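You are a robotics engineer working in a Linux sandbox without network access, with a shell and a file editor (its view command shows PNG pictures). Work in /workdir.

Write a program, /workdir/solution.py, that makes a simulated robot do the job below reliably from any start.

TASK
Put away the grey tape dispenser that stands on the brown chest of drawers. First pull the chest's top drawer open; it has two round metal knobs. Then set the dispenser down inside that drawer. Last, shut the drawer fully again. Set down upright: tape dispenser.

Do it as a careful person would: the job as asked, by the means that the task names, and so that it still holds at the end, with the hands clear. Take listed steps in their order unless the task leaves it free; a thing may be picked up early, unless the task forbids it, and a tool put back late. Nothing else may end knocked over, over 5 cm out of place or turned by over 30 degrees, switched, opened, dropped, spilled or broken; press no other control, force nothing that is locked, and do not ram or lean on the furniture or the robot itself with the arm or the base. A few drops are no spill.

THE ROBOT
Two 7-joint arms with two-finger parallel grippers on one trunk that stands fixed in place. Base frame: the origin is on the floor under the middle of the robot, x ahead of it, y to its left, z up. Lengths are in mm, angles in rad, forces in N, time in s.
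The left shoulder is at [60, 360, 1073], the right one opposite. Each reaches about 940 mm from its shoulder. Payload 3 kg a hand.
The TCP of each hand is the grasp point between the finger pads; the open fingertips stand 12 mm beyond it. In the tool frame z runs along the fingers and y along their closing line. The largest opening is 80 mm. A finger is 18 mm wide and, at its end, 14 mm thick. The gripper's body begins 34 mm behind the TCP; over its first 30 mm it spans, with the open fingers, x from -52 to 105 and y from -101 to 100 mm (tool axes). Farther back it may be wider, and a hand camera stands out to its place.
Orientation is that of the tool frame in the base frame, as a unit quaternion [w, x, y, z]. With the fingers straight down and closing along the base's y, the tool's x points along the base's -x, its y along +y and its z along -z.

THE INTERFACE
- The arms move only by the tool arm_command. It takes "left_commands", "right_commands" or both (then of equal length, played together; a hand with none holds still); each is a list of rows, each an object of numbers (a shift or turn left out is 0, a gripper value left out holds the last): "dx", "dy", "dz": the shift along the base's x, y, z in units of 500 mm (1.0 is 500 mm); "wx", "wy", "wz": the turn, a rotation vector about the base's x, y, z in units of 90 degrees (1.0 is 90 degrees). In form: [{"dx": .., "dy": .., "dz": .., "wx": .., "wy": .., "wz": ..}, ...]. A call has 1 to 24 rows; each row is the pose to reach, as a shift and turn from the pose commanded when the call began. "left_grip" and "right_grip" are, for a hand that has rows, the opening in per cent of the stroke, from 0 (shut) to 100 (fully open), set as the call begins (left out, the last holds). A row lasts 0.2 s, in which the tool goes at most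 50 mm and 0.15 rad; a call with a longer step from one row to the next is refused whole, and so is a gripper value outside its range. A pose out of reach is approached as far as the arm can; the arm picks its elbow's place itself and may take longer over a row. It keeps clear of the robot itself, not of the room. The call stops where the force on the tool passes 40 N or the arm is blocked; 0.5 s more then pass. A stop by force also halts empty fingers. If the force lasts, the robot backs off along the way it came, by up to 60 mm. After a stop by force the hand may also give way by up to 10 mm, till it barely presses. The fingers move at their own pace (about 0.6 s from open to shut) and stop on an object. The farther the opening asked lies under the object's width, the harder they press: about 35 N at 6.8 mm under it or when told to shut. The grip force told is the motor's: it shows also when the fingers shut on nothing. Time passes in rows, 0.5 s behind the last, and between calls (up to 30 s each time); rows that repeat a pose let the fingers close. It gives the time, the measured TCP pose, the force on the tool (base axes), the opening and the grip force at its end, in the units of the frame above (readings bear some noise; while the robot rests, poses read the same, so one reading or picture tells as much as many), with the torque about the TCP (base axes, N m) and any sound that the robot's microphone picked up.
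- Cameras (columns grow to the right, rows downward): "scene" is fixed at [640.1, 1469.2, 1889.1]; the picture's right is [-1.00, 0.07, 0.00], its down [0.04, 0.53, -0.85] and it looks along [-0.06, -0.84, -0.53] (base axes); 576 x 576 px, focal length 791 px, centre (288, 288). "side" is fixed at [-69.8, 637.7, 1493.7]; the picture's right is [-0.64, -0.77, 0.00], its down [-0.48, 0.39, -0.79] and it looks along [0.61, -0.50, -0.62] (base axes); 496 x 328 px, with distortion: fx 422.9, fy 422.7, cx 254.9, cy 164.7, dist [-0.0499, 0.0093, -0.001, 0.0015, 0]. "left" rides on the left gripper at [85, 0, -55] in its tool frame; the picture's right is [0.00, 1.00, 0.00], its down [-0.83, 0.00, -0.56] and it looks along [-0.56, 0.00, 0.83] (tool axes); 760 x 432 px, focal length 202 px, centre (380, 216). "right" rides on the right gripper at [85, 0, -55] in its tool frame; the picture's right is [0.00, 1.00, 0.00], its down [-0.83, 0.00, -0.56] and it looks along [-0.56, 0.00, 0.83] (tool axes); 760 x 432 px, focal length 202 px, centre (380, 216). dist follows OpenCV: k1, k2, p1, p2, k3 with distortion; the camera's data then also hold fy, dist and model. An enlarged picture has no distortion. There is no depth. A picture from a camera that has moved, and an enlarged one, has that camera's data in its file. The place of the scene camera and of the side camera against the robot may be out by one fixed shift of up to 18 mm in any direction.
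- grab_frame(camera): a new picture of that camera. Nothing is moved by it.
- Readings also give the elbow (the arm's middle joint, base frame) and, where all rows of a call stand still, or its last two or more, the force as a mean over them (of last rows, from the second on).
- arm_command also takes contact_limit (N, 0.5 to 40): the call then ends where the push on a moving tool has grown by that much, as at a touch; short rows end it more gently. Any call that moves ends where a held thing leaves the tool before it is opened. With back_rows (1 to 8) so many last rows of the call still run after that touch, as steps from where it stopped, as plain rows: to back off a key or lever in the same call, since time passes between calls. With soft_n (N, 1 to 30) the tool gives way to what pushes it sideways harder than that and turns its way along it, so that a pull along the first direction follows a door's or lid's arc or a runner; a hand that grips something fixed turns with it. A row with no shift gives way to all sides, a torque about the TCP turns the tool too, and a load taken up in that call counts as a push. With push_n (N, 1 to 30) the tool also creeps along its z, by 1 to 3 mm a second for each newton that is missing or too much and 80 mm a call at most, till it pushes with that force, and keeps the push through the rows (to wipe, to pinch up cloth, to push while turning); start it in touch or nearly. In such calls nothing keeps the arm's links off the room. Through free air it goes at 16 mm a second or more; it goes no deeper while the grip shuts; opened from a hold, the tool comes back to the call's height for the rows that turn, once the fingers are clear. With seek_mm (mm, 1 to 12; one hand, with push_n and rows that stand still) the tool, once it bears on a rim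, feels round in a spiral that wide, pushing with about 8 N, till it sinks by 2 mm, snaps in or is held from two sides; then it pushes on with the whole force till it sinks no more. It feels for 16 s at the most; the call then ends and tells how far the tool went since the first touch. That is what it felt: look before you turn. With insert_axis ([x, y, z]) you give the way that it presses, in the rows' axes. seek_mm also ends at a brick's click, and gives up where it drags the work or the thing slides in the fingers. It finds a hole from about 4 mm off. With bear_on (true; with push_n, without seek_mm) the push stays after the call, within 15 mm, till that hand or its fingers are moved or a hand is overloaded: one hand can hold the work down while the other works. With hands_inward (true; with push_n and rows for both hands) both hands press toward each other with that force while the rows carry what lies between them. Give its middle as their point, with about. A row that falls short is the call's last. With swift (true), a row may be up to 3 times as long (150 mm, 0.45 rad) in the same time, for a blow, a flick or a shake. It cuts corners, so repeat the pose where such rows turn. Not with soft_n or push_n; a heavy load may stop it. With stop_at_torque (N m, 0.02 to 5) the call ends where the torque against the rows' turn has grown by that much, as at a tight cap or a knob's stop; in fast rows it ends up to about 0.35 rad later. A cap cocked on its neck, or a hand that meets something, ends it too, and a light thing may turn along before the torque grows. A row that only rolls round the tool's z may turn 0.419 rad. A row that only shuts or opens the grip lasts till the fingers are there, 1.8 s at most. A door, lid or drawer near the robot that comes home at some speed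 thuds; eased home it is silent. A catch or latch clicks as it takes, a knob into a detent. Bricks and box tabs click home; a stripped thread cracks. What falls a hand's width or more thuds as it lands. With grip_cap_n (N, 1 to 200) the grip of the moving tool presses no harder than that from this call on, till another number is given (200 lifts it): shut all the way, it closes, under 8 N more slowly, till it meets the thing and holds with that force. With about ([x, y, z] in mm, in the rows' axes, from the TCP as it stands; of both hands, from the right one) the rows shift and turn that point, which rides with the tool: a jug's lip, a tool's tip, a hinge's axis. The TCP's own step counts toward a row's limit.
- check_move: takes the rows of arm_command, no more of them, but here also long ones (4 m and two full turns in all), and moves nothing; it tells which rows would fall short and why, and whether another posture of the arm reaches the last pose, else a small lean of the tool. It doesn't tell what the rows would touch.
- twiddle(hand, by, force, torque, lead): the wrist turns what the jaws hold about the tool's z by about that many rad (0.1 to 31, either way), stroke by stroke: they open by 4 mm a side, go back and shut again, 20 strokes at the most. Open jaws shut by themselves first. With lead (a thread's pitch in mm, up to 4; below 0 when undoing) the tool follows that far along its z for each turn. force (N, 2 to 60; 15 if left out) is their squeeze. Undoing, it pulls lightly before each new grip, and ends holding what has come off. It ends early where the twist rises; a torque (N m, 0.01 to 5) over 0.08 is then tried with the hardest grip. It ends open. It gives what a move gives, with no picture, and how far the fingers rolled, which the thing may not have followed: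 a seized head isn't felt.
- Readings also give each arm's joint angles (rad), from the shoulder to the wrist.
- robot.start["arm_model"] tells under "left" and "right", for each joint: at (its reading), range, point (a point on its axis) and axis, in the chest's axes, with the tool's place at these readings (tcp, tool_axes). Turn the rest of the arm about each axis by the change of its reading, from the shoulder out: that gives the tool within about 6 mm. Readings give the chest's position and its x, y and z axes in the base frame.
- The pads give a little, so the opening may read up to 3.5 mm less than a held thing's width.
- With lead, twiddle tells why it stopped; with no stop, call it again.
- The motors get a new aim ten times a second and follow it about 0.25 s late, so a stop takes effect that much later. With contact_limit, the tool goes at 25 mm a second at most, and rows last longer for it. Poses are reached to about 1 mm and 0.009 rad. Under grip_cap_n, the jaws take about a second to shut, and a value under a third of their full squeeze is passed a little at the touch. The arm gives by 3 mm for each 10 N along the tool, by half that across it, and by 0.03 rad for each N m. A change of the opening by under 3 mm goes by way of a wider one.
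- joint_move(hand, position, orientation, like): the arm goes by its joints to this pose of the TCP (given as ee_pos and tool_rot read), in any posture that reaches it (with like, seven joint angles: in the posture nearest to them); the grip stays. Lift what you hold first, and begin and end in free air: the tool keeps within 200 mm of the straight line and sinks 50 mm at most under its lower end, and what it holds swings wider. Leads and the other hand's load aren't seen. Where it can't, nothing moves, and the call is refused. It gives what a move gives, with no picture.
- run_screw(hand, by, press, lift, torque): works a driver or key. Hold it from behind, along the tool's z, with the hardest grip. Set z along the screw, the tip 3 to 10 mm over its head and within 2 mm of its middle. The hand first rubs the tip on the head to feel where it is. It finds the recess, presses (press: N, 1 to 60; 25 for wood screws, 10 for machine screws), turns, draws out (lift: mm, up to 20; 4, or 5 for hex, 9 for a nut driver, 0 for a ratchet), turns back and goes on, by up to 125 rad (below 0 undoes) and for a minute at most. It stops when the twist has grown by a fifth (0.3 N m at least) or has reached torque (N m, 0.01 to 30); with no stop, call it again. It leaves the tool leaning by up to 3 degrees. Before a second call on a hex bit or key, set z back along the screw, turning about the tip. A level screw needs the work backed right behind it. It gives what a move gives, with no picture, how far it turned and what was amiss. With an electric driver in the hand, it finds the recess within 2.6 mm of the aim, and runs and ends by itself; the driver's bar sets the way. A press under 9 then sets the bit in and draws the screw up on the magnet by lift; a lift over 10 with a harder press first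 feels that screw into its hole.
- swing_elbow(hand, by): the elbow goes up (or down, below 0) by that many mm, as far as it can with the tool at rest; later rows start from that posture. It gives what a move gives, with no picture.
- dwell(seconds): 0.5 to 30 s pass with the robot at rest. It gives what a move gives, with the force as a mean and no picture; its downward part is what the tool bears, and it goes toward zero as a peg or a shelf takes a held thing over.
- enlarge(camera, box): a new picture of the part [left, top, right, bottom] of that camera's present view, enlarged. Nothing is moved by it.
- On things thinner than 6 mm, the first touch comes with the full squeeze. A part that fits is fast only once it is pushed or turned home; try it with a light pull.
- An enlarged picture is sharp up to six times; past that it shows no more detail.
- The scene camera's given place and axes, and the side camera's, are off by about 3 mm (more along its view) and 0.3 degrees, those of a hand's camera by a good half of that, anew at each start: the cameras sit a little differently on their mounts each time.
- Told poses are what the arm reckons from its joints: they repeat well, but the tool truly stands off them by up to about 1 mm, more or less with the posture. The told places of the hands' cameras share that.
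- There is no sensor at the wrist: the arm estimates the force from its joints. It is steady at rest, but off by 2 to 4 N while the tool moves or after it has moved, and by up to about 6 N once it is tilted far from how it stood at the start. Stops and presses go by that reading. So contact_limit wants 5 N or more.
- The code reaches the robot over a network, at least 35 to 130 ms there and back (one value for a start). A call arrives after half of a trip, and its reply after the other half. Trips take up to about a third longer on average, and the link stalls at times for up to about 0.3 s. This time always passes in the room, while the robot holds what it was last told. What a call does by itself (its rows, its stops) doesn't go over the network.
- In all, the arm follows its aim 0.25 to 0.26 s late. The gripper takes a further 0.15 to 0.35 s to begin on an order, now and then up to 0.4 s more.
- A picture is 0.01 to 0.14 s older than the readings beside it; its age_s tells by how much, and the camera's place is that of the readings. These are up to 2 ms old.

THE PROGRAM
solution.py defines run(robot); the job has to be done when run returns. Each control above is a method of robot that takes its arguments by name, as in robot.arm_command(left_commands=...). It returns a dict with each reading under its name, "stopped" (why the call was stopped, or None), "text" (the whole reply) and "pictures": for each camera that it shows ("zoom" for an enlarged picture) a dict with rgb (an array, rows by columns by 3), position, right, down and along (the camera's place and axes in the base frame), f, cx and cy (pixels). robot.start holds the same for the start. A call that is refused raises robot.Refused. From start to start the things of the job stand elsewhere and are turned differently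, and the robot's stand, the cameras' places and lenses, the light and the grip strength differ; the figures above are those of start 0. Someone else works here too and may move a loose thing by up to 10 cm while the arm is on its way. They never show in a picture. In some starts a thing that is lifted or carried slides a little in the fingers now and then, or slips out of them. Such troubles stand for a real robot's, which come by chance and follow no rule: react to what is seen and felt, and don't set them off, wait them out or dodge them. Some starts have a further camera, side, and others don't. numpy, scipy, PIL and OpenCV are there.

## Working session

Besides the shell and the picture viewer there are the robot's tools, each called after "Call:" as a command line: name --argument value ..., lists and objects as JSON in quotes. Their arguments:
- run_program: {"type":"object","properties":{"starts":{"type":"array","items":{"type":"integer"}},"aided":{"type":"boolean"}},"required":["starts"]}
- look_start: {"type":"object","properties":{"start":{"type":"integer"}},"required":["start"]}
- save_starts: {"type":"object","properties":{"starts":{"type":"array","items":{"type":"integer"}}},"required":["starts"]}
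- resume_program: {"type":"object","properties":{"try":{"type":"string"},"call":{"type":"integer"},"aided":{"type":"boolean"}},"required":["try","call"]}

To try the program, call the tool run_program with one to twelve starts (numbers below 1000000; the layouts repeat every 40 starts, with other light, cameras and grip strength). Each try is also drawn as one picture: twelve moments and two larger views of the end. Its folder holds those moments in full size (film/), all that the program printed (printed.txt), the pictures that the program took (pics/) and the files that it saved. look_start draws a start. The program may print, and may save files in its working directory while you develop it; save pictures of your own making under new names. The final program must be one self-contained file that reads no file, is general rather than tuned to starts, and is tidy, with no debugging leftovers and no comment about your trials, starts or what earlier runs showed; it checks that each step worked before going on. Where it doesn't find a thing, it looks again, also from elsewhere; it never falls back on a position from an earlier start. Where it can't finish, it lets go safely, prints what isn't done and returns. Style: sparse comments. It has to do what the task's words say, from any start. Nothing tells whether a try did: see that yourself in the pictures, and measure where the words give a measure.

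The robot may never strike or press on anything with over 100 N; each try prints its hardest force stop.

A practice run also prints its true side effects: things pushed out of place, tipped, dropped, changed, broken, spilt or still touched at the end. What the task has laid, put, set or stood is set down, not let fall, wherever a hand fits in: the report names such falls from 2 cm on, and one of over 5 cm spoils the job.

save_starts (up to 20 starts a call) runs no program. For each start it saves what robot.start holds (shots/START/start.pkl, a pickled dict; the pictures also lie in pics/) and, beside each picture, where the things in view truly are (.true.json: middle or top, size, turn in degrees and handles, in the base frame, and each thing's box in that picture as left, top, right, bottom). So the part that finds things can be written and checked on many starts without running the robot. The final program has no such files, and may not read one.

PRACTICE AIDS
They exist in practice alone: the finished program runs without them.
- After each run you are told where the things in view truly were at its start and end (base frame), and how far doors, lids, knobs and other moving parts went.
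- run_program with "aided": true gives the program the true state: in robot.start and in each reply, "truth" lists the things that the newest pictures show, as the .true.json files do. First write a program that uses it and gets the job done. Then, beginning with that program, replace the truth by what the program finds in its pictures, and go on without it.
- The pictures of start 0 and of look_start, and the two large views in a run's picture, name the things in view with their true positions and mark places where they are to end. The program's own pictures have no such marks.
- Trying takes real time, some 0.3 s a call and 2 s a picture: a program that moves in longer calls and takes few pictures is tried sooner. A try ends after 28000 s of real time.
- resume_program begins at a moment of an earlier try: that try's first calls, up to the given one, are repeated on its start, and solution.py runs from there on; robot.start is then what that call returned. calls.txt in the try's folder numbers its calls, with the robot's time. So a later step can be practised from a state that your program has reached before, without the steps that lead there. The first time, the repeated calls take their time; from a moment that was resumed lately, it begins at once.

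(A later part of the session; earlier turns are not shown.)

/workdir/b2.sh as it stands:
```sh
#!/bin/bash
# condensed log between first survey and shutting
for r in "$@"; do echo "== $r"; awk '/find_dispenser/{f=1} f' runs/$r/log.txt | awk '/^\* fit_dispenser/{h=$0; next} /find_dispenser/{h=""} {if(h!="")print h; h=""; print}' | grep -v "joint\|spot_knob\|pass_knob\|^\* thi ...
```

Call:
run_program --starts '[1,27,9,18,35,22]' --aided true

```text
start 1: the program ran to its end; ended at 260 s after 131 calls; force stops 0; side effects: none; picture: runs/039_start1/film.png
truly, at the start (base frame, mm): top supply chest drawer middle [888.0, -32.0, 749.0], slid to 0.0 (shut 0.0, open 343.0); tape dispenser middle [887.0, -59.0, 916.0], turned 120.0 degrees; mug middle [730.0, 115.0, 927.0], turned -115.0 degrees; hole punch lever middle [944.0, 145.0, 938.0], turned to -0.0 degrees (shut 0.0, open 16.0); hole punch middle [937.0, 152.0, 899.0], turned 45.0 degrees
truly, at the end (base frame, mm): top supply chest drawer middle [888.0, -32.0, 749.0], slid to -0.0 (shut 0.0, open 343.0); tape dispenser middle [902.0, -21.0, 751.0], turned 135.0 degrees; mug middle [730.0, 115.0, 927.0], turned -115.0 degrees; hole punch lever middle [944.0, 145.0, 938.0], turned to -0.0 degrees (shut 0.0, open 16.0); hole punch middle [937.0, 152.0, 899.0], turned 45.0 degrees
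truly, parts that move: top supply chest drawer slides from 0 (shut) to 343 (open) mm: 0 at the start, 0 to 300 on the way, -0 at the end; hole punch lever turns from 0 (shut) to 16 (open) degrees: -0 at the start, -0 to -0 on the way, -0 at the end; second supply chest drawer slides from 0 (shut) to 343 (open) mm: 0 at the start, 0 to 0 on the way, 0 at the end
Trying again: the dispenser is not where it should be
Trying again: the right hand could not reach its goal
Trying tower (True, 0, 30, -65, 51, 1) move [130.  50.] 0 err [ 5. -4.] -1 tilt 0
The dispenser stands in the top drawer, and the drawer is shut.

start 27: the program ran to its end; ended at 403 s after 192 calls; force stops 0; side effects: none; picture: runs/039_start27/film.png
truly, at the start (base frame, mm): top supply chest drawer middle [958.0, 39.0, 749.0], slid to 0.0 (shut 0.0, open 343.0); tape dispenser middle [865.0, 172.0, 916.0], turned 67.0 degrees; mug middle [763.0, 296.0, 927.0], turned -115.0 degrees
truly, at the end (base frame, mm): top supply chest drawer middle [958.0, 39.0, 749.0], slid to 0.0 (shut 0.0, open 343.0); tape dispenser middle [871.0, 148.0, 751.0], turned 120.0 degrees; mug middle [763.0, 296.0, 927.0], turned -115.0 degrees; pencil middle [853.0, 11.0, 726.0], turned -47.0 degrees; pencil middle [841.0, 1.0, 719.0], turned -48.0 degrees; marker pen middle [709.0, 161.0, 724.0], turned -41.0 degrees; pencil middle [853.0, 11.0, 719.0], turned -47.0 degrees
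truly, parts that move: top supply chest drawer slides from 0 (shut) to 343 (open) mm: 0 at the start, 0 to 299.5 on the way, 0 at the end; hole punch lever turns from 0 (shut) to 16 (open) degrees: -0 at the start, -0 to -0 on the way, -0 at the end; second supply chest drawer slides from 0 (shut) to 343 (open) mm: 0 at the start, 0 to 0 on the way, 0 at the end
Trying tower (True, 11, 30, -65, 51, 1) move [-65. 100.] 35 err [ -2. -36.] 0 tilt 0
Trying again: the right hand could not reach its goal
Trying tower (True, 11, 30, -65, 51, 1) move [ 0. 50.] 35 err [ 3. -7.] -1 tilt 0
Trying again: the dispenser slipped out of the fingers
The dispenser stands in the top drawer, and the drawer is shut.

start 9: the program ran to its end; ended at 301 s after 154 calls; force stops 0; side effects: none; picture: runs/039_start9/film.png
truly, at the start (base frame, mm): top supply chest drawer middle [923.0, 4.0, 749.0], slid to 0.0 (shut 0.0, open 343.0); tape dispenser middle [814.0, 73.0, 916.0], turned -19.0 degrees; mug middle [655.0, 188.0, 927.0], turned -115.0 degrees; hole punch lever middle [869.0, 218.0, 938.0], turned to -0.0 degrees (shut 0.0, open 16.0); hole punch middle [862.0, 225.0, 899.0], turned 45.0 degrees
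truly, at the end (base frame, mm): top supply chest drawer middle [923.0, 4.0, 749.0], slid to 0.0 (shut 0.0, open 343.0); tape dispenser middle [850.0, 128.0, 751.0], turned 15.0 degrees; mug middle [655.0, 188.0, 927.0], turned -115.0 degrees; hole punch lever middle [869.0, 218.0, 938.0], turned to -0.0 degrees (shut 0.0, open 16.0); pencil middle [818.0, -24.0, 726.0], turned -47.0 degrees; pencil middle [806.0, -34.0, 719.0], turned -48.0 degrees; hole punch middle [862.0, 225.0, 899.0], turned 45.0 degrees; marker pen middle [674.0, 126.0, 724.0], turned -41.0 degrees; pencil middle [818.0, -25.0, 719.0], turned -47.0 degrees
truly, parts that move: top supply chest drawer slides from 0 (shut) to 343 (open) mm: 0 at the start, 0 to 298.8 on the way, 0 at the end; hole punch lever turns from 0 (shut) to 16 (open) degrees: -0 at the start, -0 to -0 on the way, -0 at the end; second supply chest drawer slides from 0 (shut) to 343 (open) mm: 0 at the start, 0 to 0 on the way, 0 at the end
Trying again: the dispenser is not where it should be
Trying again: the left hand could not reach its goal
Trying tower (True, 0, 45, -65, 51, -1) move [ 0. 50.] 0 err [9. 1.] -1 tilt 0
The dispenser stands in the top drawer, and the drawer is shut.

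start 18: the program ran to its end; ended at 327 s after 152 calls; force stops 1, the hardest at 46 N; side effects: dispenser tipped; dispenser was dropped, not set down; tape dispenser was let fall 11 cm into its place; picture: runs/039_start18/film.png
truly, at the start (base frame, mm): top supply chest drawer middle [852.0, 4.0, 749.0], slid to 0.0 (shut 0.0, open 343.0); tape dispenser middle [837.0, 8.0, 916.0], turned 87.0 degrees; mug middle [695.0, 149.0, 927.0], turned -115.0 degrees; hole punch lever middle [910.0, 179.0, 938.0], turned to -0.0 degrees (shut 0.0, open 16.0); hole punch middle [902.0, 186.0, 899.0], turned 45.0 degrees
truly, at the end (base frame, mm): top supply chest drawer middle [641.0, -207.0, 749.0], slid to 298.4 (shut 0.0, open 343.0); tape dispenser middle [719.0, -24.0, 909.0], turned 110.0 degrees; top supply chest drawer inside top [684.0, -165.0, 715.0], turned -45.0 degrees; mug middle [695.0, 149.0, 927.0], turned -115.0 degrees; hole punch lever middle [910.0, 179.0, 938.0], turned to -0.0 degrees (shut 0.0, open 16.0); hole punch middle [902.0, 186.0, 899.0], turned 45.0 degrees
truly, parts that move: top supply chest drawer slides from 0 (shut) to 343 (open) mm: 0 at the start, 0 to 298.4 on the way, 298.4 at the end; hole punch lever turns from 0 (shut) to 16 (open) degrees: -0 at the start, -0 to -0 on the way, -0 at the end; second supply chest drawer slides from 0 (shut) to 343 (open) mm: 0 at the start, 0 to 0 on the way, 0 at the end
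Trying again: the fingers missed the dispenser
Trying again: the right hand was stopped on its way
Trying again: the fingers missed the dispenser
Trying again: the dispenser is not where it should be
Trying again: the dispenser is not where it should be
Trying again: the dispenser is not where it should be
Trying again: the dispenser is not where it should be
Trying again: the dispenser is not where it should be
Stopped: the dispenser could not be set down in the drawer. Not done: set the dispenser down in it, shut the d

start 35: the program ran to its end; ended at 583 s after 296 calls; force stops 0; side effects: pencil was pushed out of place; picture: runs/039_start35/film.png
truly, at the start (base frame, mm): top supply chest drawer middle [852.0, 4.0, 749.0], slid to 0.0 (shut 0.0, open 343.0); tape dispenser middle [831.0, -22.0, 916.0], turned -69.0 degrees; mug middle [659.0, 262.0, 927.0], turned -115.0 degrees; hole punch lever middle [874.0, 293.0, 938.0], turned to -0.0 degrees (shut 0.0, open 16.0); hole punch middle [866.0, 301.0, 899.0], turned 45.0 degrees
truly, at the end (base frame, mm): top supply chest drawer middle [852.0, 4.0, 749.0], slid to 0.0 (shut 0.0, open 343.0); tape dispenser middle [993.0, -57.0, 751.0], turned 60.0 degrees; folded cleaning cloth middle [1094.0, -136.0, 890.0], turned -45.0 degrees; pencil middle [733.0, -36.0, 719.0], turned -45.0 degrees; pencil middle [842.0, -9.0, 719.0], turned -31.0 degrees
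truly, parts that move: top supply chest drawer slides from 0 (shut) to 343 (open) mm: 0 at the start, 0 to 327.2 on the way, 0 at the end; hole punch lever turns from 0 (shut) to 16 (open) degrees: -0 at the start, -0 to -0 on the way, -0 at the end; second supply chest drawer slides from 0 (shut) to 343 (open) mm: 0 at the start, 0 to 0 on the way, 0 at the end
Trying again: the dispenser is not where it should be
Trying rolled (True, 22, 40, -65, 35, 0) move [-130.  -50.] 0 err [3. 1.] 2 tilt 0
Trying tower (True, -11, 70, -65, 51, -1) move [-65. -50.] 0 err [ 8. -1.] 2 tilt 0
Trying again: the dispenser slipped out of the fingers
Trying again: the dispenser slipped out of the fingers
The dispenser stands in the top drawer, and the drawer is shut.

start 22: the program ran to its end; ended at 279 s after 150 calls; force stops 0; side effects: none; picture: runs/039_start22/film.png
truly, at the start (base frame, mm): top supply chest drawer middle [755.0, -200.0, 749.0], slid to 0.0 (shut 0.0, open 343.0); tape dispenser middle [858.0, -135.0, 916.0], turned 0.0 degrees; mug middle [689.0, 120.0, 927.0], turned -160.0 degrees; hole punch lever middle [862.0, -10.0, 938.0], turned to -0.0 degrees (shut 0.0, open 16.0); hole punch middle [862.0, 0.0, 899.0], turned 0.0 degrees
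truly, at the end (base frame, mm): top supply chest drawer middle [755.0, -200.0, 749.0], slid to 0.0 (shut 0.0, open 343.0); tape dispenser middle [806.0, -130.0, 751.0], turned -15.0 degrees; mug middle [689.0, 120.0, 927.0], turned -160.0 degrees; hole punch lever middle [862.0, -10.0, 938.0], turned to -0.0 degrees (shut 0.0, open 16.0); hole punch middle [862.0, 0.0, 899.0], turned 0.0 degrees
truly, parts that move: top supply chest drawer slides from 0 (shut) to 343 (open) mm: 0 at the start, 0 to 299.6 on the way, 0 at the end; hole punch lever turns from 0 (shut) to 16 (open) degrees: -0 at the start, -0 to -0 on the way, -0 at the end; second supply chest drawer slides from 0 (shut) to 343 (open) mm: 0 at the start, 0 to 0 on the way, 0 at the end
Trying tower (True, -11, 58, -65, 51, -1) move [-130.  -50.] 0 err [18.  1.] 3 tilt 0
Trying again: the dispenser is not where it should be
Trying tower (False, -22, 30, -65, 51, -1) move [  0. -50.] 0 err [ 5. 22.] -17 tilt 0
The dispenser stands in the top drawer, and the drawer is shut.
```

```bash
cd /workdir && ./b2.sh 039_start18 | grep -v "find_disp\|carry_opt" | head -75 | cut -c1-165
```

```text
== 039_start18
  64.9 view#10 right ([837.0, 8.0, 916.0], 87.0, 0, [880.0, 952.0])
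* slide_options (6, (11.77, right, Grip(flipped=True, roll=22, lean=58, x=-65, z=51, side=1), <[737.4  13.4 880. ] 86.5>)) 0.8s
  72.2 view#11 right ([837.0, 8.0, 916.0], 87.0, 0, [880.0, 952.0])
* fit_dispenser (<[837.1   6.5 880. ] 86.1>, 0.76) 0.0s
  77.0 arm_c r [770.2 -63.7 976.4] F [-1.5  0.1 -0.2] op 80.1 ff 0.1 T0  {'contact_limit': 15}  
  77.0 view#12 right ([837.0, 8.0, 916.0], 87.0, 0, [880.0, 952.0])
* fit_dispenser (<[836.4   7.  880. ] 86.8>, 0.79) 0.1s
  80.8 arm_c r [808.1 -57.  925.7] F [-0.5  0.7  0.4] op 80.1 ff 0.0 T0  {'contact_limit': 10}  
  85.8 arm_c r [806.9 -56.7 927.4] F [-3.8 -1.2  2.7] op 20.3 ff 9.6 T0  {'right_grip': 0}  
  86.8 arm_c r [808.3 -56.8 924.9] F [-0.6  0.9  0.4] op 0.0 ff 32.9 T0  {'right_grip': 0} stopped in row 1 (right hand): the held thing left the tool
  88.2 arm_c r [808.4 -57.1 924.5] F [-1.1  0.5  0. ] op 80.1 ff 0.0 T0  {'right_grip': 100}  
  89.9 arm_c r [808.2 -56.7 970.3] F [ 0.4  0.9 -2.6] op 80.1 ff 0.0 T0    
  91.7 arm_c r [ 761.5  -75.8 1059. ] F [ 1.2  1.3 -0.9] op 80.1 ff 0.1 T0    
Trying again: the fingers missed the dispenser
  96.0 view#13 right ([843.0, 8.0, 916.0], 92.0, 0, [880.0, 952.0])
  99.2 view#14 right ([843.0, 8.0, 916.0], 92.0, 0, [880.0, 952.0])
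  102.4 view#15 right ([843.0, 8.0, 916.0], 92.0, 0, [880.0, 952.0])
* slide_options (3, (12.13, right, Grip(flipped=False, roll=-22, lean=40, x=-65, z=35, side=0), <[741.8   6.8 880. ] 90.3>)) 0.6s
  109.3 view#16 right ([843.0, 8.0, 916.0], 92.0, 0, [880.0, 952.0])
* fit_dispenser (<[842.4   9.3 880. ] 91.1>, 0.82) 0.0s
  115.0 arm_c r [831.  -87.7 976.6] F [-0.6  1.5 -0.2] op 80.1 ff 0.1 T0  {'contact_limit': 15}  
  115.0 view#17 right ([843.0, 8.0, 916.0], 92.0, 0, [880.0, 952.0])
* fit_dispenser (<[842.5  11.5 880. ] 91.8>, 0.60) 0.1s
  118.8 arm_c r [843.7 -55.3 922.7] F [-1.  -0.8  0. ] op 80.1 ff 0.0 T0  {'contact_limit': 10}  
  122.1 arm_c r [843.7 -55.2 923.1] F [0.8 1.4 1.4] op 47.6 ff 11.6 T0  {'right_grip': 0}  
  123.4 arm_c r [842.4 -55.4 926.9] F [-3.7 -0.3  7.5] op 44.8 ff 39.6 T3  {'right_grip': 0}  
  126.0 arm_c r [801.  -60.1 938.5] F [13.7  0.5 21.6] op 37.8 ff 41.5 T25    
  127.3 arm_c r [798.1 -60.3 938.5] F [1.7 0.4 1.2] op 37.8 ff 41.9 T24   stopped in row 3 (right hand): the force on the tool passed its limit at 46 N (the readings
     TEXT ['stops so far: 1, the hardest at 46 N', 'stopped in row 3 (right hand): the force on the tool passed its limit at 46 N (the readings are from after the st
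  129.3 arm_c r [798.6 -59.8 938.1] F [-0.9 -0.1  0.8] op 79.8 ff 0.2 T0  {'right_grip': 100}  
  130.9 arm_c r [798.2 -60.1 983.5] F [-1.3 -0.3 -0.9] op 79.8 ff 0.0 T0    
  132.5 arm_c r [ 751.5  -78.8 1059.4] F [-0.3 -0.1 -1. ] op 79.8 ff 0.1 T0    
Trying again: the right hand was stopped on its way
  134.9 view#18 right ([820.0, 4.0, 916.0], 89.0, 0, [880.0, 952.0])
  138.1 view#19 right ([820.0, 4.0, 916.0], 89.0, 0, [880.0, 952.0])
  141.0 view#20 right ([820.0, 4.0, 916.0], 89.0, 0, [880.0, 952.0])
* slide_options (5, (12.27, left, Grip(flipped=True, roll=22, lean=45, x=-65, z=51, side=1), <[720.1   6.1 880. ] 123.0>)) 0.8s
  154.0 view#21 left ([820.0, 4.0, 916.0], 89.0, 0, [880.0, 952.0])
* fit_dispenser (<[821.    5.6 880. ] 88.6>, 0.78) 0.0s
  159.6 arm_c l [762.6 -71.2 976.8] F [0.8 2.3 1.4] op 80.1 ff 0.1 T0  {'contact_limit': 15}  
  159.6 view#22 left ([820.0, 4.0, 916.0], 89.0, 0, [880.0, 952.0])
* fit_dispenser (<[821.2   4.6 880. ] 88.7>, 0.82) 0.1s
  163.2 arm_c l [795.7 -60.4 925.5] F [ 0.5  1.1 -1.3] op 80.1 ff 0.1 T0  {'contact_limit': 10}  
  168.2 arm_c l [795.  -61.9 925.6] F [-2.6  1.5 -0.8] op 24.1 ff 11.7 T0  {'left_grip': 0}  
  169.9 arm_c l [795.6 -60.3 924.5] F [ 0.1  2.1 -0.2] op 0.0 ff 32.5 T0  {'left_grip': 0} stopped in row 1 (left hand): the held thing left the tool
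     TEXT ['stops so far: 1, the hardest at 46 N', 'stopped in row 1 (left hand): the held thing left the tool
  171.3 arm_c l [795.2 -61.3 923.5] F [-0.5  0.3 -2.7] op 79.4 ff 0.1 T3  {'left_grip': 100}  
  173.0 arm_c l [795.8 -59.5 967.5] F [ 0.4  2.2 -8.1] op 79.8 ff 0.1 T19    
  174.8 arm_c l [ 751.8  -35.1 1062. ] F [-0.2  1.3  0. ] op 80.1 ff 0.0 T84    
Trying again: the fingers missed the dispenser
  185.7 view#23 right ([719.0, -24.0, 909.0], 110.0, 90, [880.0, 938.0])
  189.8 view#24 right ([719.0, -24.0, 909.0], 110.0, 90, [880.0, 938.0])
  192.6 view#25 right ([719.0, -24.0, 909.0], 110.0, 90, [880.0, 938.0])
  204.0 view#26 right ([719.0, -24.0, 909.0], 110.0, 90, [880.0, 938.0])
* fit_dispenser (<[690.6 -19.5 880. ] 133.9>, 0.31) 0.1s
  205.0 arm_c r [ 650.   -49.  1059.8] F [-1.   0.8 -1.2] op 79.8 ff 0.1 T90  {'right_grip': 100}  
Trying again: the dispenser is not where it should be
  207.3 view#27 right ([719.0, -24.0, 909.0], 110.0, 90, [880.0, 938.0])
  210.6 view#28 right ([719.0, -24.0, 909.0], 110.0, 90, [880.0, 938.0])
  214.3 view#29 right ([719.0, -24.0, 909.0], 110.0, 90, [880.0, 938.0])
  225.4 view#30 right ([719.0, -24.0, 909.0], 110.0, 90, [880.0, 938.0])
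* fit_dispenser (<[693.9 -22.6 880. ] 134.8>, 0.32) 0.1s
  226.4 arm_c r [ 652.6  -50.9 1059.9] F [ 0.8  0.2 -0.2] op 79.8 ff 0.0 T90  {'right_grip': 100}  
Trying again: the dispenser is not where it should be
  228.7 view#31 right ([719.0, -24.0, 909.0], 110.0, 90, [880.0, 938.0])
  231.9 view#32 right ([719.0, -24.0, 909.0], 110.0, 90, [880.0, 938.0])
  235.6 view#33 right ([719.0, -24.0, 909.0], 110.0, 90, [880.0, 938.0])
  246.9 view#34 right ([719.0, -24.0, 909.0], 110.0, 90, [880.0, 938.0])
* fit_dispenser (<[701.1 -31.3 880. ] 134.0>, 0.39) 0.1s
  247.9 arm_c r [ 650.4  -48.2 1059.8] F [-0.4 -0.5  1.2] op 79.8 ff 0.0 T90  {'right_grip': 100}  
Trying again: the dispenser is not where it should be
  252.5 view#35 right ([719.0, -24.0, 909.0], 110.0, 90, [880.0, 938.0])
  255.8 view#36 right ([719.0, -24.0, 909.0], 110.0, 90, [880.0, 938.0])
  259.5 view#37 right ([719.0, -24.0, 909.0], 110.0, 90, [880.0, 938.0])
```

View /workdir/runs/039_start18/film.png

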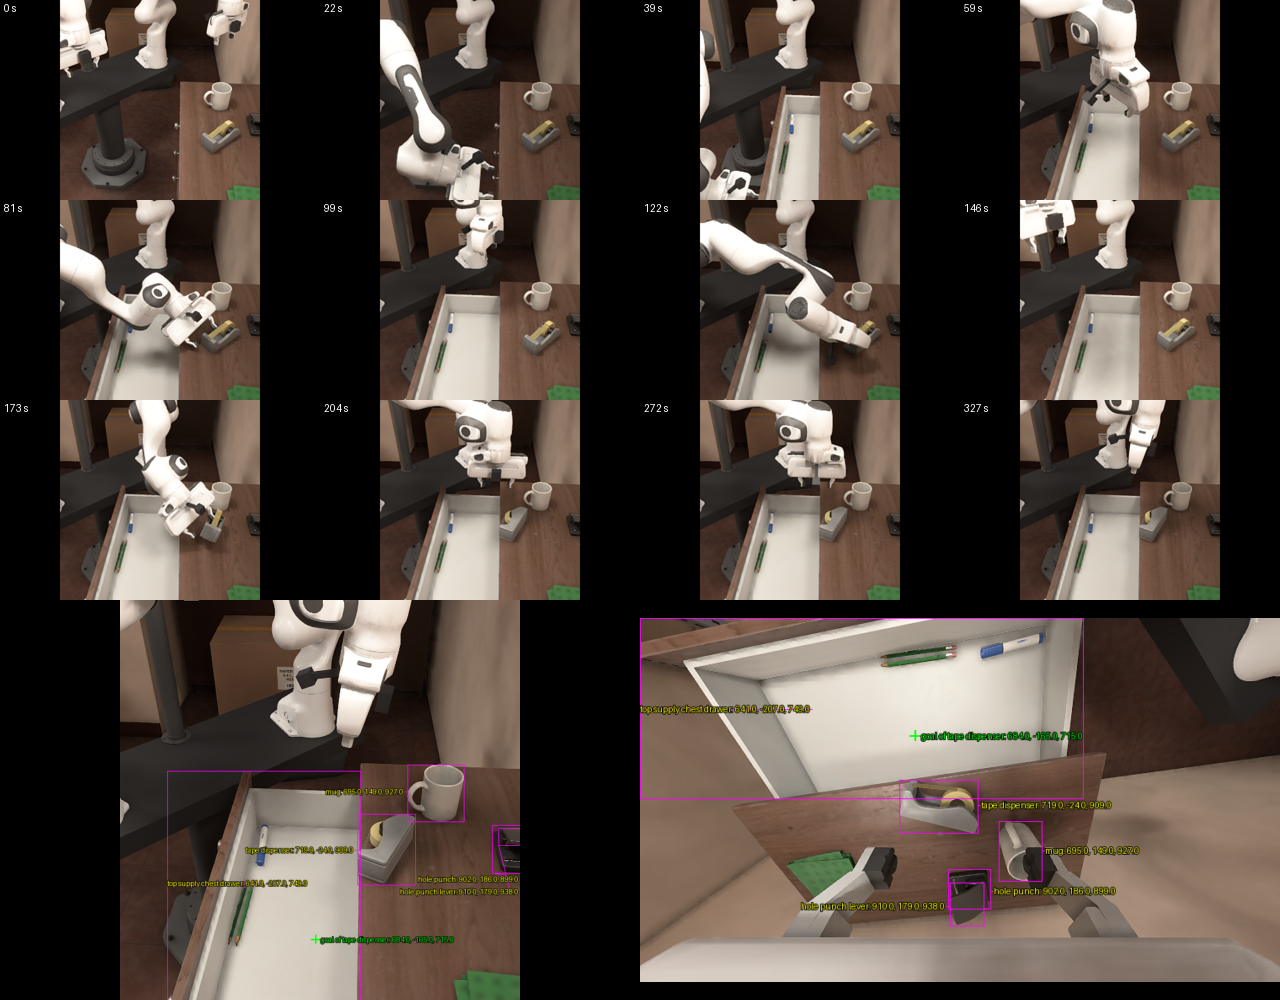

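```bash
cd /workdir && ./b2.sh 039_start35 | grep -v "find_disp" | awk '/Trying tower/{f=1} f' | cut -c1-150 | awk '/view#/{if(($4 $5 $6 $7 $8)==last)next; last=$4 $5 $6 $7 $8} {print}' | head -120; for r in 1 9 22 35; do ./b2.sh 039_start$r | grep -B9 "not where" | grep "slide_opt\|view\|fit_d" | cut -c1-150; echo; done
```

```text
Trying tower (True, -11, 70, -65, 51, -1) move [-65. -50.] 0 err [ 8. -1.] 2 tilt 0
  199.9 view#25 right ([692.0, 31.0, 916.0], -67.0, 0, [880.0, 952.0])
* carry_options (8, (2.80, right, Grip(flipped=True, roll=0, lean=0, x=10, z=38, side=0), <[ 669.7 -179.7  715. ] -89.9>, 45)) 6.3s
* fit_dispenser (<[691.7  31.2 880. ] -67.0>, 0.79) 0.1s
  221.4 arm_c r [695.2  21.8 976.5] F [-1.2 -0.1  1.5] op 79.9 ff 0.0 T0  {'contact_limit': 15}  
* fit_dispenser (<[690.5  31.4 880. ] -66.8>, 0.84) 0.1s
  224.6 arm_c r [695.4  22.3 921.4] F [-1.1  1.3  1.2] op 79.9 ff 0.1 T0  {'contact_limit': 10}  
  226.4 arm_c r [695.3  22.4 921.4] F [ 1.4  3.1 -0.5] op 58.1 ff 12.7 T0  {'right_grip': 0}  
  227.6 arm_c r [695.3  22.4 921.4] F [0.2 2.3 0.2] op 58.1 ff 25.0 T0  {'right_grip': 0}  
  230.1 arm_c r [694.1  22.1 964.6] F [-0.2  0.5  1.1] op 0.0 ff 19.6 T0   stopped in row 4 (right hand): the held thing left the tool
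  232.4 arm_c r [694.2  22.1 965.7] F [-0.4  0.   0.5] op 79.9 ff 0.0 T0  {'right_grip': 100}  
  234.0 arm_c r [ 693.9   22.2 1010.5] F [-0.5  0.2 -1.5] op 79.9 ff 0.1 T0    
  235.4 arm_c r [ 651.2   -4.4 1060.2] F [0.7 1.6 0. ] op 79.9 ff 0.1 T0    
Trying again: the dispenser slipped out of the fingers
  238.4 view#30 right ([685.0, 25.0, 916.0], -74.0, 0, [880.0, 952.0])
* carry_options (8, (2.65, right, Grip(flipped=True, roll=0, lean=0, x=10, z=38, side=0), <[ 669.7 -179.7  715. ] -89.9>, 45)) 6.3s
* fit_dispenser (<[684.2  24.8 880. ] -74.1>, 0.83) 0.1s
  260.4 arm_c r [686.4  15.2 976.7] F [-3.5  0.4  0.1] op 79.9 ff 0.0 T0  {'contact_limit': 15}  
* fit_dispenser (<[683.4  24.8 880. ] -74.0>, 0.83) 0.1s
  263.6 arm_c r [686.5  15.  920.5] F [-0.1  1.1  2.7] op 79.9 ff 0.0 T0  {'contact_limit': 10}  
  265.6 arm_c r [686.7  15.1 920.6] F [1.3 2.2 1.5] op 58.1 ff 12.3 T0  {'right_grip': 0}  
  266.8 arm_c r [686.7  15.1 920.6] F [-1.3  0.9  2. ] op 58.1 ff 24.8 T0  {'right_grip': 0}  
  268.2 arm_c r [685.4  15.1 966. ] F [-0.5  1.5 -5.6] op 58.1 ff 24.7 T0    
  271.5 arm_c r [ 673.4 -143.9  966.4] F [ 0.   1.1 -0.3] op 0.0 ff 19.2 T90   stopped in row 14 (right hand): the held thing left the tool
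     TEXT ['heard: thud', 'stopped in row 14 (right hand): the held thing left the tool
  272.8 arm_c r [ 673.5 -142.7  967. ] F [ 0.1  0.7 -1.6] op 79.9 ff 0.1 T90  {'right_grip': 100}  
  274.4 arm_c r [ 674.2 -142.9 1012.4] F [-0.8  1.  -1.3] op 79.9 ff 0.0 T90    
  275.8 arm_c r [ 627.1 -159.5 1058.7] F [-0.1  1.7 -2. ] op 79.9 ff 0.0 T90    
Trying again: the dispenser slipped out of the fingers
  278.7 view#35 right ([550.0, -171.0, 748.0], 39.0, 90, [715.0, 781.0])
  296.3 arm_c r [ 649.5 -484.7  909.6] F [ 1.  -0.3  0.7] op 79.9 ff 0.0 T90    
  298.6 arm_c r [ 648.5 -486.   820.6] F [ 0.2 -1.7  0.1] op 79.9 ff 0.1 T90    
  301.7 arm_c r [ 659.9 -475.5  769.9] F [ 0.1 -1.6  1.3] op 79.9 ff 0.0 T90  {'contact_limit': 12}  
  304.6 arm_c r [ 658.5 -474.3  769.6] F [-4.2  0.8  2. ] op 34.3 ff 12.7 T90  {'right_grip': 0}  
  305.9 arm_c r [ 658.5 -474.3  769.6] F [-4.   0.4  2.1] op 34.3 ff 25.1 T90  {'right_grip': 0}  
  307.3 arm_c r [ 639.8 -492.7  769.4] F [14.   5.5  0.2] op 34.3 ff 24.6 T90    
  308.0 arm_c r [ 639.6 -493.   769.4] F [1.3 4.5 1. ] op 34.3 ff 25.0 T90    
  310.0 arm_c r [ 639.6 -492.9  769.4] F [ 0.7 -0.8  0.6] op 79.9 ff 0.0 T90  {'right_grip': 100}  
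  311.6 arm_c r [ 629.1 -508.   820. ] F [ 0.7  0.  -0.7] op 79.9 ff 0.0 T90    
  312.3 arm_c r [ 630.6 -504.   819.6] F [ 0.8 -1.  -0.9] op 79.9 ff 0.0 T90    
  312.3 view#41 right ([531.0, -189.0, 748.0], 39.0, 90, [715.0, 781.0])
  314.6 arm_c r [ 630.8 -503.7  910.3] F [ 0.2 -1.5 -1. ] op 79.9 ff 0.0 T90    
  318.1 arm_c r [ 685.7 -448.7 1060.2] F [-1.4 -0.6 -0.5] op 79.9 ff 0.1 T90    
* fingertip_options (282, (18.92, left, [0.76, 0.36, 0.04, 1.65, 0.52, 1.17, -1.77], (<[ 461.7 -168.2 1060. ] 45.1>, <[ 461.7 -168.2  761.6] 45.1>, <[
  344.5 arm_c l [ 461.5 -168.4 1060.6] F [ 1.2 -1.5 -1.5] op 0.0 ff 13.9 T90  {'left_grip': 0}  
  345.3 arm_c l [ 461.5 -168.4 1060.6] F [ 1.1 -1.4 -1.4] op 0.0 ff 14.3 T90  {'left_grip': 0}  
  348.5 arm_c l [ 462.1 -168.3  904.6] F [ 0.4 -1.1 -1.8] op 0.0 ff 14.1 T90    
  354.4 arm_c l [ 461.5 -167.6  781.8] F [ 0.9 -0.2  0.3] op 0.0 ff 14.2 T90  {'contact_limit': 10}  
  355.9 arm_c l [ 461.6 -168.2  761.2] F [ 0.2 -2.2 -0.3] op 0.0 ff 14.5 T90  {'contact_limit': 10}  
  361.1 arm_c l [ 555.  -190.1  761.9] F [-0.4 -1.8  0. ] op 0.0 ff 13.8 T90  {'contact_limit': 20}  
  363.1 arm_c l [ 546.2 -187.9  773.2] F [ 1.5 -2.2 -0.5] op 0.0 ff 14.1 T90    
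  366.9 arm_c l [ 545.9 -187.8 1060.7] F [ 1.6 -0.8 -3. ] op 0.0 ff 14.3 T90    
  368.4 arm_c l [ 545.9 -187.9 1060.5] F [ 2.   0.6 -2.4] op 79.6 ff 0.1 T90  {'left_grip': 100}  
  378.7 view#47 right ([603.0, -202.0, 748.0], 48.0, 90, [715.0, 781.0])
* fingertip_options (1602, (20.76, right, [0.1, 0.01, 0.23, 2.05, 0.02, 1.33, -3.08], (<[ 530.4 -195.4 1060. ] 15.1>, <[ 530.4 -195.4  762.6] 15.1>, <
  403.4 arm_c r [ 530.5 -195.8 1060.3] F [-1.   2.7 -0.1] op 0.0 ff 14.8 T90  {'right_grip': 0}  
  404.2 arm_c r [ 530.5 -195.8 1060.3] F [-1.1  2.7  0.1] op 0.0 ff 14.5 T90  {'right_grip': 0}  
  407.4 arm_c r [ 529.9 -195.3  904.7] F [0.2 1.3 2. ] op 0.0 ff 14.4 T90    
  413.2 arm_c r [ 530.4 -194.8  782.2] F [-0.8  1.1  2. ] op 0.0 ff 14.8 T90  {'contact_limit': 10}  
  414.8 arm_c r [ 530.4 -195.9  763.1] F [-1.2  0.5  2.1] op 0.0 ff 14.8 T90  {'contact_limit': 10}  
  418.5 arm_c r [ 596.2 -200.8  762.5] F [-3.9 -0.2  0.8] op 0.0 ff 14.2 T90  {'contact_limit': 20}  
  420.4 arm_c r [ 587.3 -199.9  774.8] F [ 0.4  1.8 -0.6] op 0.0 ff 14.7 T90    
  424.0 arm_c r [ 586.7 -199.8 1059.7] F [-1.2  0.5 -1.5] op 0.0 ff 14.5 T90    
  425.4 arm_c r [ 586.6 -199.8 1059.5] F [-0.6  0.6 -0.7] op 79.6 ff 0.1 T90  {'right_grip': 100}  
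  431.5 view#50 right ([647.0, -202.0, 748.0], 57.0, 90, [715.0, 781.0])
* fingertip_options (1908, (24.69, right, [0.11, 0.28, 0.14, 1.72, -0.04, 1.14, -0.26], (<[ 680.3 -209.6 1060. ] -149.9>, <[ 680.3 -209.6  785. ] -149
  450.8 arm_c r [ 680.8 -209.6 1059.8] F [-0.4  1.5 -0.3] op 0.0 ff 14.7 T90  {'right_grip': 0}  
  451.6 arm_c r [ 680.8 -209.6 1059.8] F [-0.6  1.5 -0.2] op 0.0 ff 14.9 T90  {'right_grip': 0}  
  454.8 arm_c r [ 680.2 -210.   904.8] F [-2.7  0.5  0.4] op 0.0 ff 14.8 T90    
  459.7 arm_c r [ 680.1 -209.   805.6] F [-0.7  2.6  1.7] op 0.0 ff 15.2 T90  {'contact_limit': 10}  
  462.6 arm_c r [ 680.1 -209.4  789.1] F [-0.2 -0.3  1.6] op 0.0 ff 14.6 T90  {'contact_limit': 7} stopped in row 11 (right
  463.3 arm_c r [ 680.1 -209.5  789. ] F [-0.1  0.1  3.3] op 0.0 ff 14.7 T90    
  464.1 arm_c r [ 680.1 -209.5  789. ] F [-1.3  0.2  5.9] op 0.0 ff 14.6 T90    
  464.9 arm_c r [ 681.7 -210.4  788.8] F [-2.9  0.9  6. ] op 0.0 ff 14.5 T88    
  465.6 arm_c r [ 684.4 -212.3  789.4] F [-6.5 -0.4  9. ] op 0.0 ff 13.9 T85    
  466.4 arm_c r [ 687.1 -213.8  790.2] F [-6.4 -0.4  9.7] op 0.0 ff 14.2 T82    
  467.1 arm_c r [ 688.8 -215.2  790.6] F [-4.9  1.3  8.6] op 0.0 ff 14.7 T80    
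  467.9 arm_c r [ 691.7 -217.   791.2] F [-4.5  2.1  9.7] op 0.0 ff 14.8 T77    
  468.7 arm_c r [ 694.2 -218.5  791.2] F [-4.1  0.3 11.4] op 0.0 ff 14.8 T75    
  469.4 arm_c r [ 696.6 -219.7  791.4] F [-4.7 -0.7 12.6] op 0.0 ff 14.7 T72    
  470.2 arm_c r [ 699.  -221.4  791.3] F [-4.  -2.2 16. ] op 0.0 ff 14.9 T69    
  471.0 arm_c r [ 701.8 -223.   791. ] F [-3.4 -2.2 13.4] op 0.0 ff 14.3 T67    
  471.7 arm_c r [ 704.2 -224.7  790.9] F [-2.9 -1.7 11.3] op 0.0 ff 14.2 T64    
  472.5 arm_c r [ 706.2 -226.   790.5] F [-3.6 -2.  12.7] op 0.0 ff 14.0 T61    
  473.2 arm_c r [ 708.4 -227.5  789.9] F [-2.5 -1.9 11.7] op 0.0 ff 14.4 T59    
  474.0 arm_c r [ 711.  -229.2  789.3] F [-1.8 -2.9 11.6] op 0.0 ff 14.2 T56    
  474.8 arm_c r [ 712.9 -230.5  788.3] F [-0.7 -1.6 12.1] op 0.0 ff 15.1 T53    
  475.5 arm_c r [ 715.1 -231.9  787.3] F [ 1.  -1.3 11.9] op 0.0 ff 14.5 T51    
  476.3 arm_c r [ 716.8 -233.2  786.1] F [ 1.3 -3.4 11.1] op 0.0 ff 14.6 T48    
  477.1 arm_c r [ 715.3 -232.9  777.7] F [ 0.1 -1.6  0.4] op 0.0 ff 14.8 T30    
  477.8 arm_c r [ 716.9 -232.4  774.7] F [-0.7  0.6  1.3] op 0.0 ff 14.1 T3    
  478.6 arm_c r [ 718.8 -234.5  772.2] F [-1.3  2.1  1.1] op 0.0 ff 15.0 T3    
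  482.1 arm_c r [ 747.8 -252.1  783.3] F [-1.   2.4  0.5] op 0.0 ff 15.0 T3    
  485.7 arm_c r [ 748.  -252.5 1060.6] F [ 0.1  1.2 -1.7] op 0.0 ff 14.4 T3    
  487.1 arm_c r [ 748.4 -252.4 1060.8] F [-0.5  1.  -0.4] op 79.9 ff 0.1 T3  {'right_grip': 100}  
  489.3 view#53 right ([671.0, -214.0, 755.0], 39.0, 3, [715.0, 796.0])
* carry_options (8, (2.60, right, Grip(flipped=False, roll=0, lean=0, x=10, z=38, side=0), <[ 761.1 -286.4  715. ] 60.1>, 45)) 9.0s
* fit_dispenser (<[ 671.  -213.1  715. ] 39.7>, 0.78) 0.0s
  514.0 arm_c r [ 678.6 -206.6  936. ] F [-0.7  0.6  0.9] op 79.9 ff 0.1 T3  {'contact_limit': 15}  
  519.8 arm_c r [ 678.9 -206.6  812. ] F [-0.4 -1.4  1.9] op 79.9 ff 0.0 T3  {'contact_limit': 15}  
* fit_dispenser (<[ 671.5 -212.4  715. ] 39.6>, 0.82) 0.1s
  523.0 arm_c r [ 679.5 -206.4  756.3] F [-0.9  0.8  2. ] op 79.9 ff 0.1 T3  {'contact_limit': 10}  
  525.0 arm_c r [ 679.5 -206.4  756.3] F [-0.2  0.8  0.7] op 58.1 ff 12.4 T3  {'right_grip': 0}  
  526.2 arm_c r [ 679.5 -206.4  756.3] F [-0.3  0.8  0.6] op 58.1 ff 24.7 T3  {'right_grip': 0}  
  527.6 arm_c r [ 678.8 -205.9  800.5] F [-0.1  0.2 -7.8] op 58.1 ff 24.9 T3    
  530.2 arm_c r [ 766.1 -277.3  801. ] F [-1.2  1.5 -5.3] op 58.1 ff 25.2 T3    
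  531.3 arm_c r [ 765.5 -277.6  776.1] F [-0.3  0.8 -6.1] op 58.1 ff 24.5 T3    
  534.6 arm_c r [ 767.1 -278.7  753. ] F [-1.3 -0.4 -3.4] op 58.1 ff 24.6 T0  {'contact_limit': 12} stopped in row 14 (right
  535.8 arm_c r [ 766.7 -277.5  753.1] F [-1.9  0.7  0.7] op 79.9 ff 0.1 T0  {'right_grip': 100}  
  537.4 arm_c r [ 766.3 -278.1  798.1] F [-1.6  0.3  0.7] op 79.9 ff 0.1 T0    
  540.7 arm_c r [ 766.3 -277.6 1059.9] F [-1.6  1.1 -1.9] op 79.9 ff 0.0 T0    
  540.7 view#58 right ([762.0, -288.0, 751.0], 60.0, 0, [715.0, 787.0])
* fit_dispenser (<[ 761.6 -287.9  715. ] 60.2>, 0.74) 0.0s
  548.2 arm_c r [ 630.7 -504.6  909.7] F [ 1.3 -0.4  1.2] op 79.9 ff 0.1 T0    
  550.5 arm_c r [ 628.6 -504.4  820.3] F [-1.4 -0.7  1.5] op 79.9 ff 0.0 T0    
  553.5 arm_c r [ 639.  -493.4  769.1] F [-0.1 -0.6  1.3] op 79.9 ff 0.1 T0  {'contact_limit': 12}  
  556.3 arm_c r [ 639.3 -493.6  770. ] F [-0.6 -1.3  0.5] op 34.3 ff 13.1 T0  {'right_grip': 0}  
  557.5 arm_c r [ 639.3 -493.6  770. ] F [-0.7 -1.1  0.2] op 34.3 ff 24.8 T0  {'right_grip': 0}  
  560.1 arm_c r [ 690.8 -441.9  770. ] F [-14.6  -7.1   4.8] op 34.3 ff 25.1 T0    
  562.7 arm_c r [ 752.7 -380.4  769.8] F [-11.9 -10.3   1.2] op 34.3 ff 24.6 T0    
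* slide_options (3, (11.83, right, Grip(flipped=False, roll=11, lean=45, x=-65, z=51, side=1), <[769.1 -50.9 880. ] 154.8>)) 0.6s
  68.4 view#11 right ([887.0, -59.0, 916.0], 120.0, 0, [880.0, 952.0])
* fit_dispenser (<[891.1 -55.6 880. ] 119.9>, 0.85) 0.0s
  73.3 view#12 right ([915.0, -134.0, 916.0], 123.0, 0, [880.0, 952.0])
* fit_dispenser (<[882.7 -55.1 880. ] 99.8>, 0.19) 0.1s

* slide_options (6, (10.16, right, Grip(flipped=True, roll=-22, lean=58, x=-65, z=51, side=-1), <[752.6  93.5 880. ] -18.1>)) 0.8s
  67.9 view#11 right ([814.0, 73.0, 916.0], -19.0, 0, [880.0, 952.0])
* fit_dispenser (<[816.9  72.4 880. ] -18.9>, 0.72) 0.0s
  72.8 view#12 right ([840.0, 22.0, 916.0], -22.0, 0, [880.0, 952.0])
* fit_dispenser (<[841.3  21.7 880. ] -22.0>, 0.79) 0.1s

* slide_options (4, (12.78, left, Grip(flipped=False, roll=22, lean=58, x=-65, z=35, side=0), <[ 682.4 -236.4  880. ] 2.7>)) 1.5s
  123.0 view#17 left ([745.0, -184.0, 916.0], 3.0, 0, [880.0, 952.0])
* fit_dispenser (<[ 757.6 -188.1  880. ] 1.5>, 0.76) 0.0s
  128.0 view#18 left ([727.0, -256.0, 916.0], 6.0, 0, [880.0, 952.0])
* fit_dispenser (<[ 725.2 -289.5  880. ] 119.2>, 0.33) 0.1s

* slide_options (6, (6.89, left, Grip(flipped=True, roll=-11, lean=45, x=-65, z=51, side=-1), <[691.8  62.9 880. ] -68.6>)) 1.4s
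  71.8 view#11 left ([831.0, -22.0, 916.0], -69.0, 0, [880.0, 952.0])
* fit_dispenser (<[833.9 -24.5 880. ] -68.7>, 0.72) 0.0s
  76.6 view#12 left ([846.0, -106.0, 916.0], -71.0, 0, [880.0, 952.0])
* fit_dispenser (<[ 848.7 -109.4  880. ] -70.7>, 0.87) 0.1s
```

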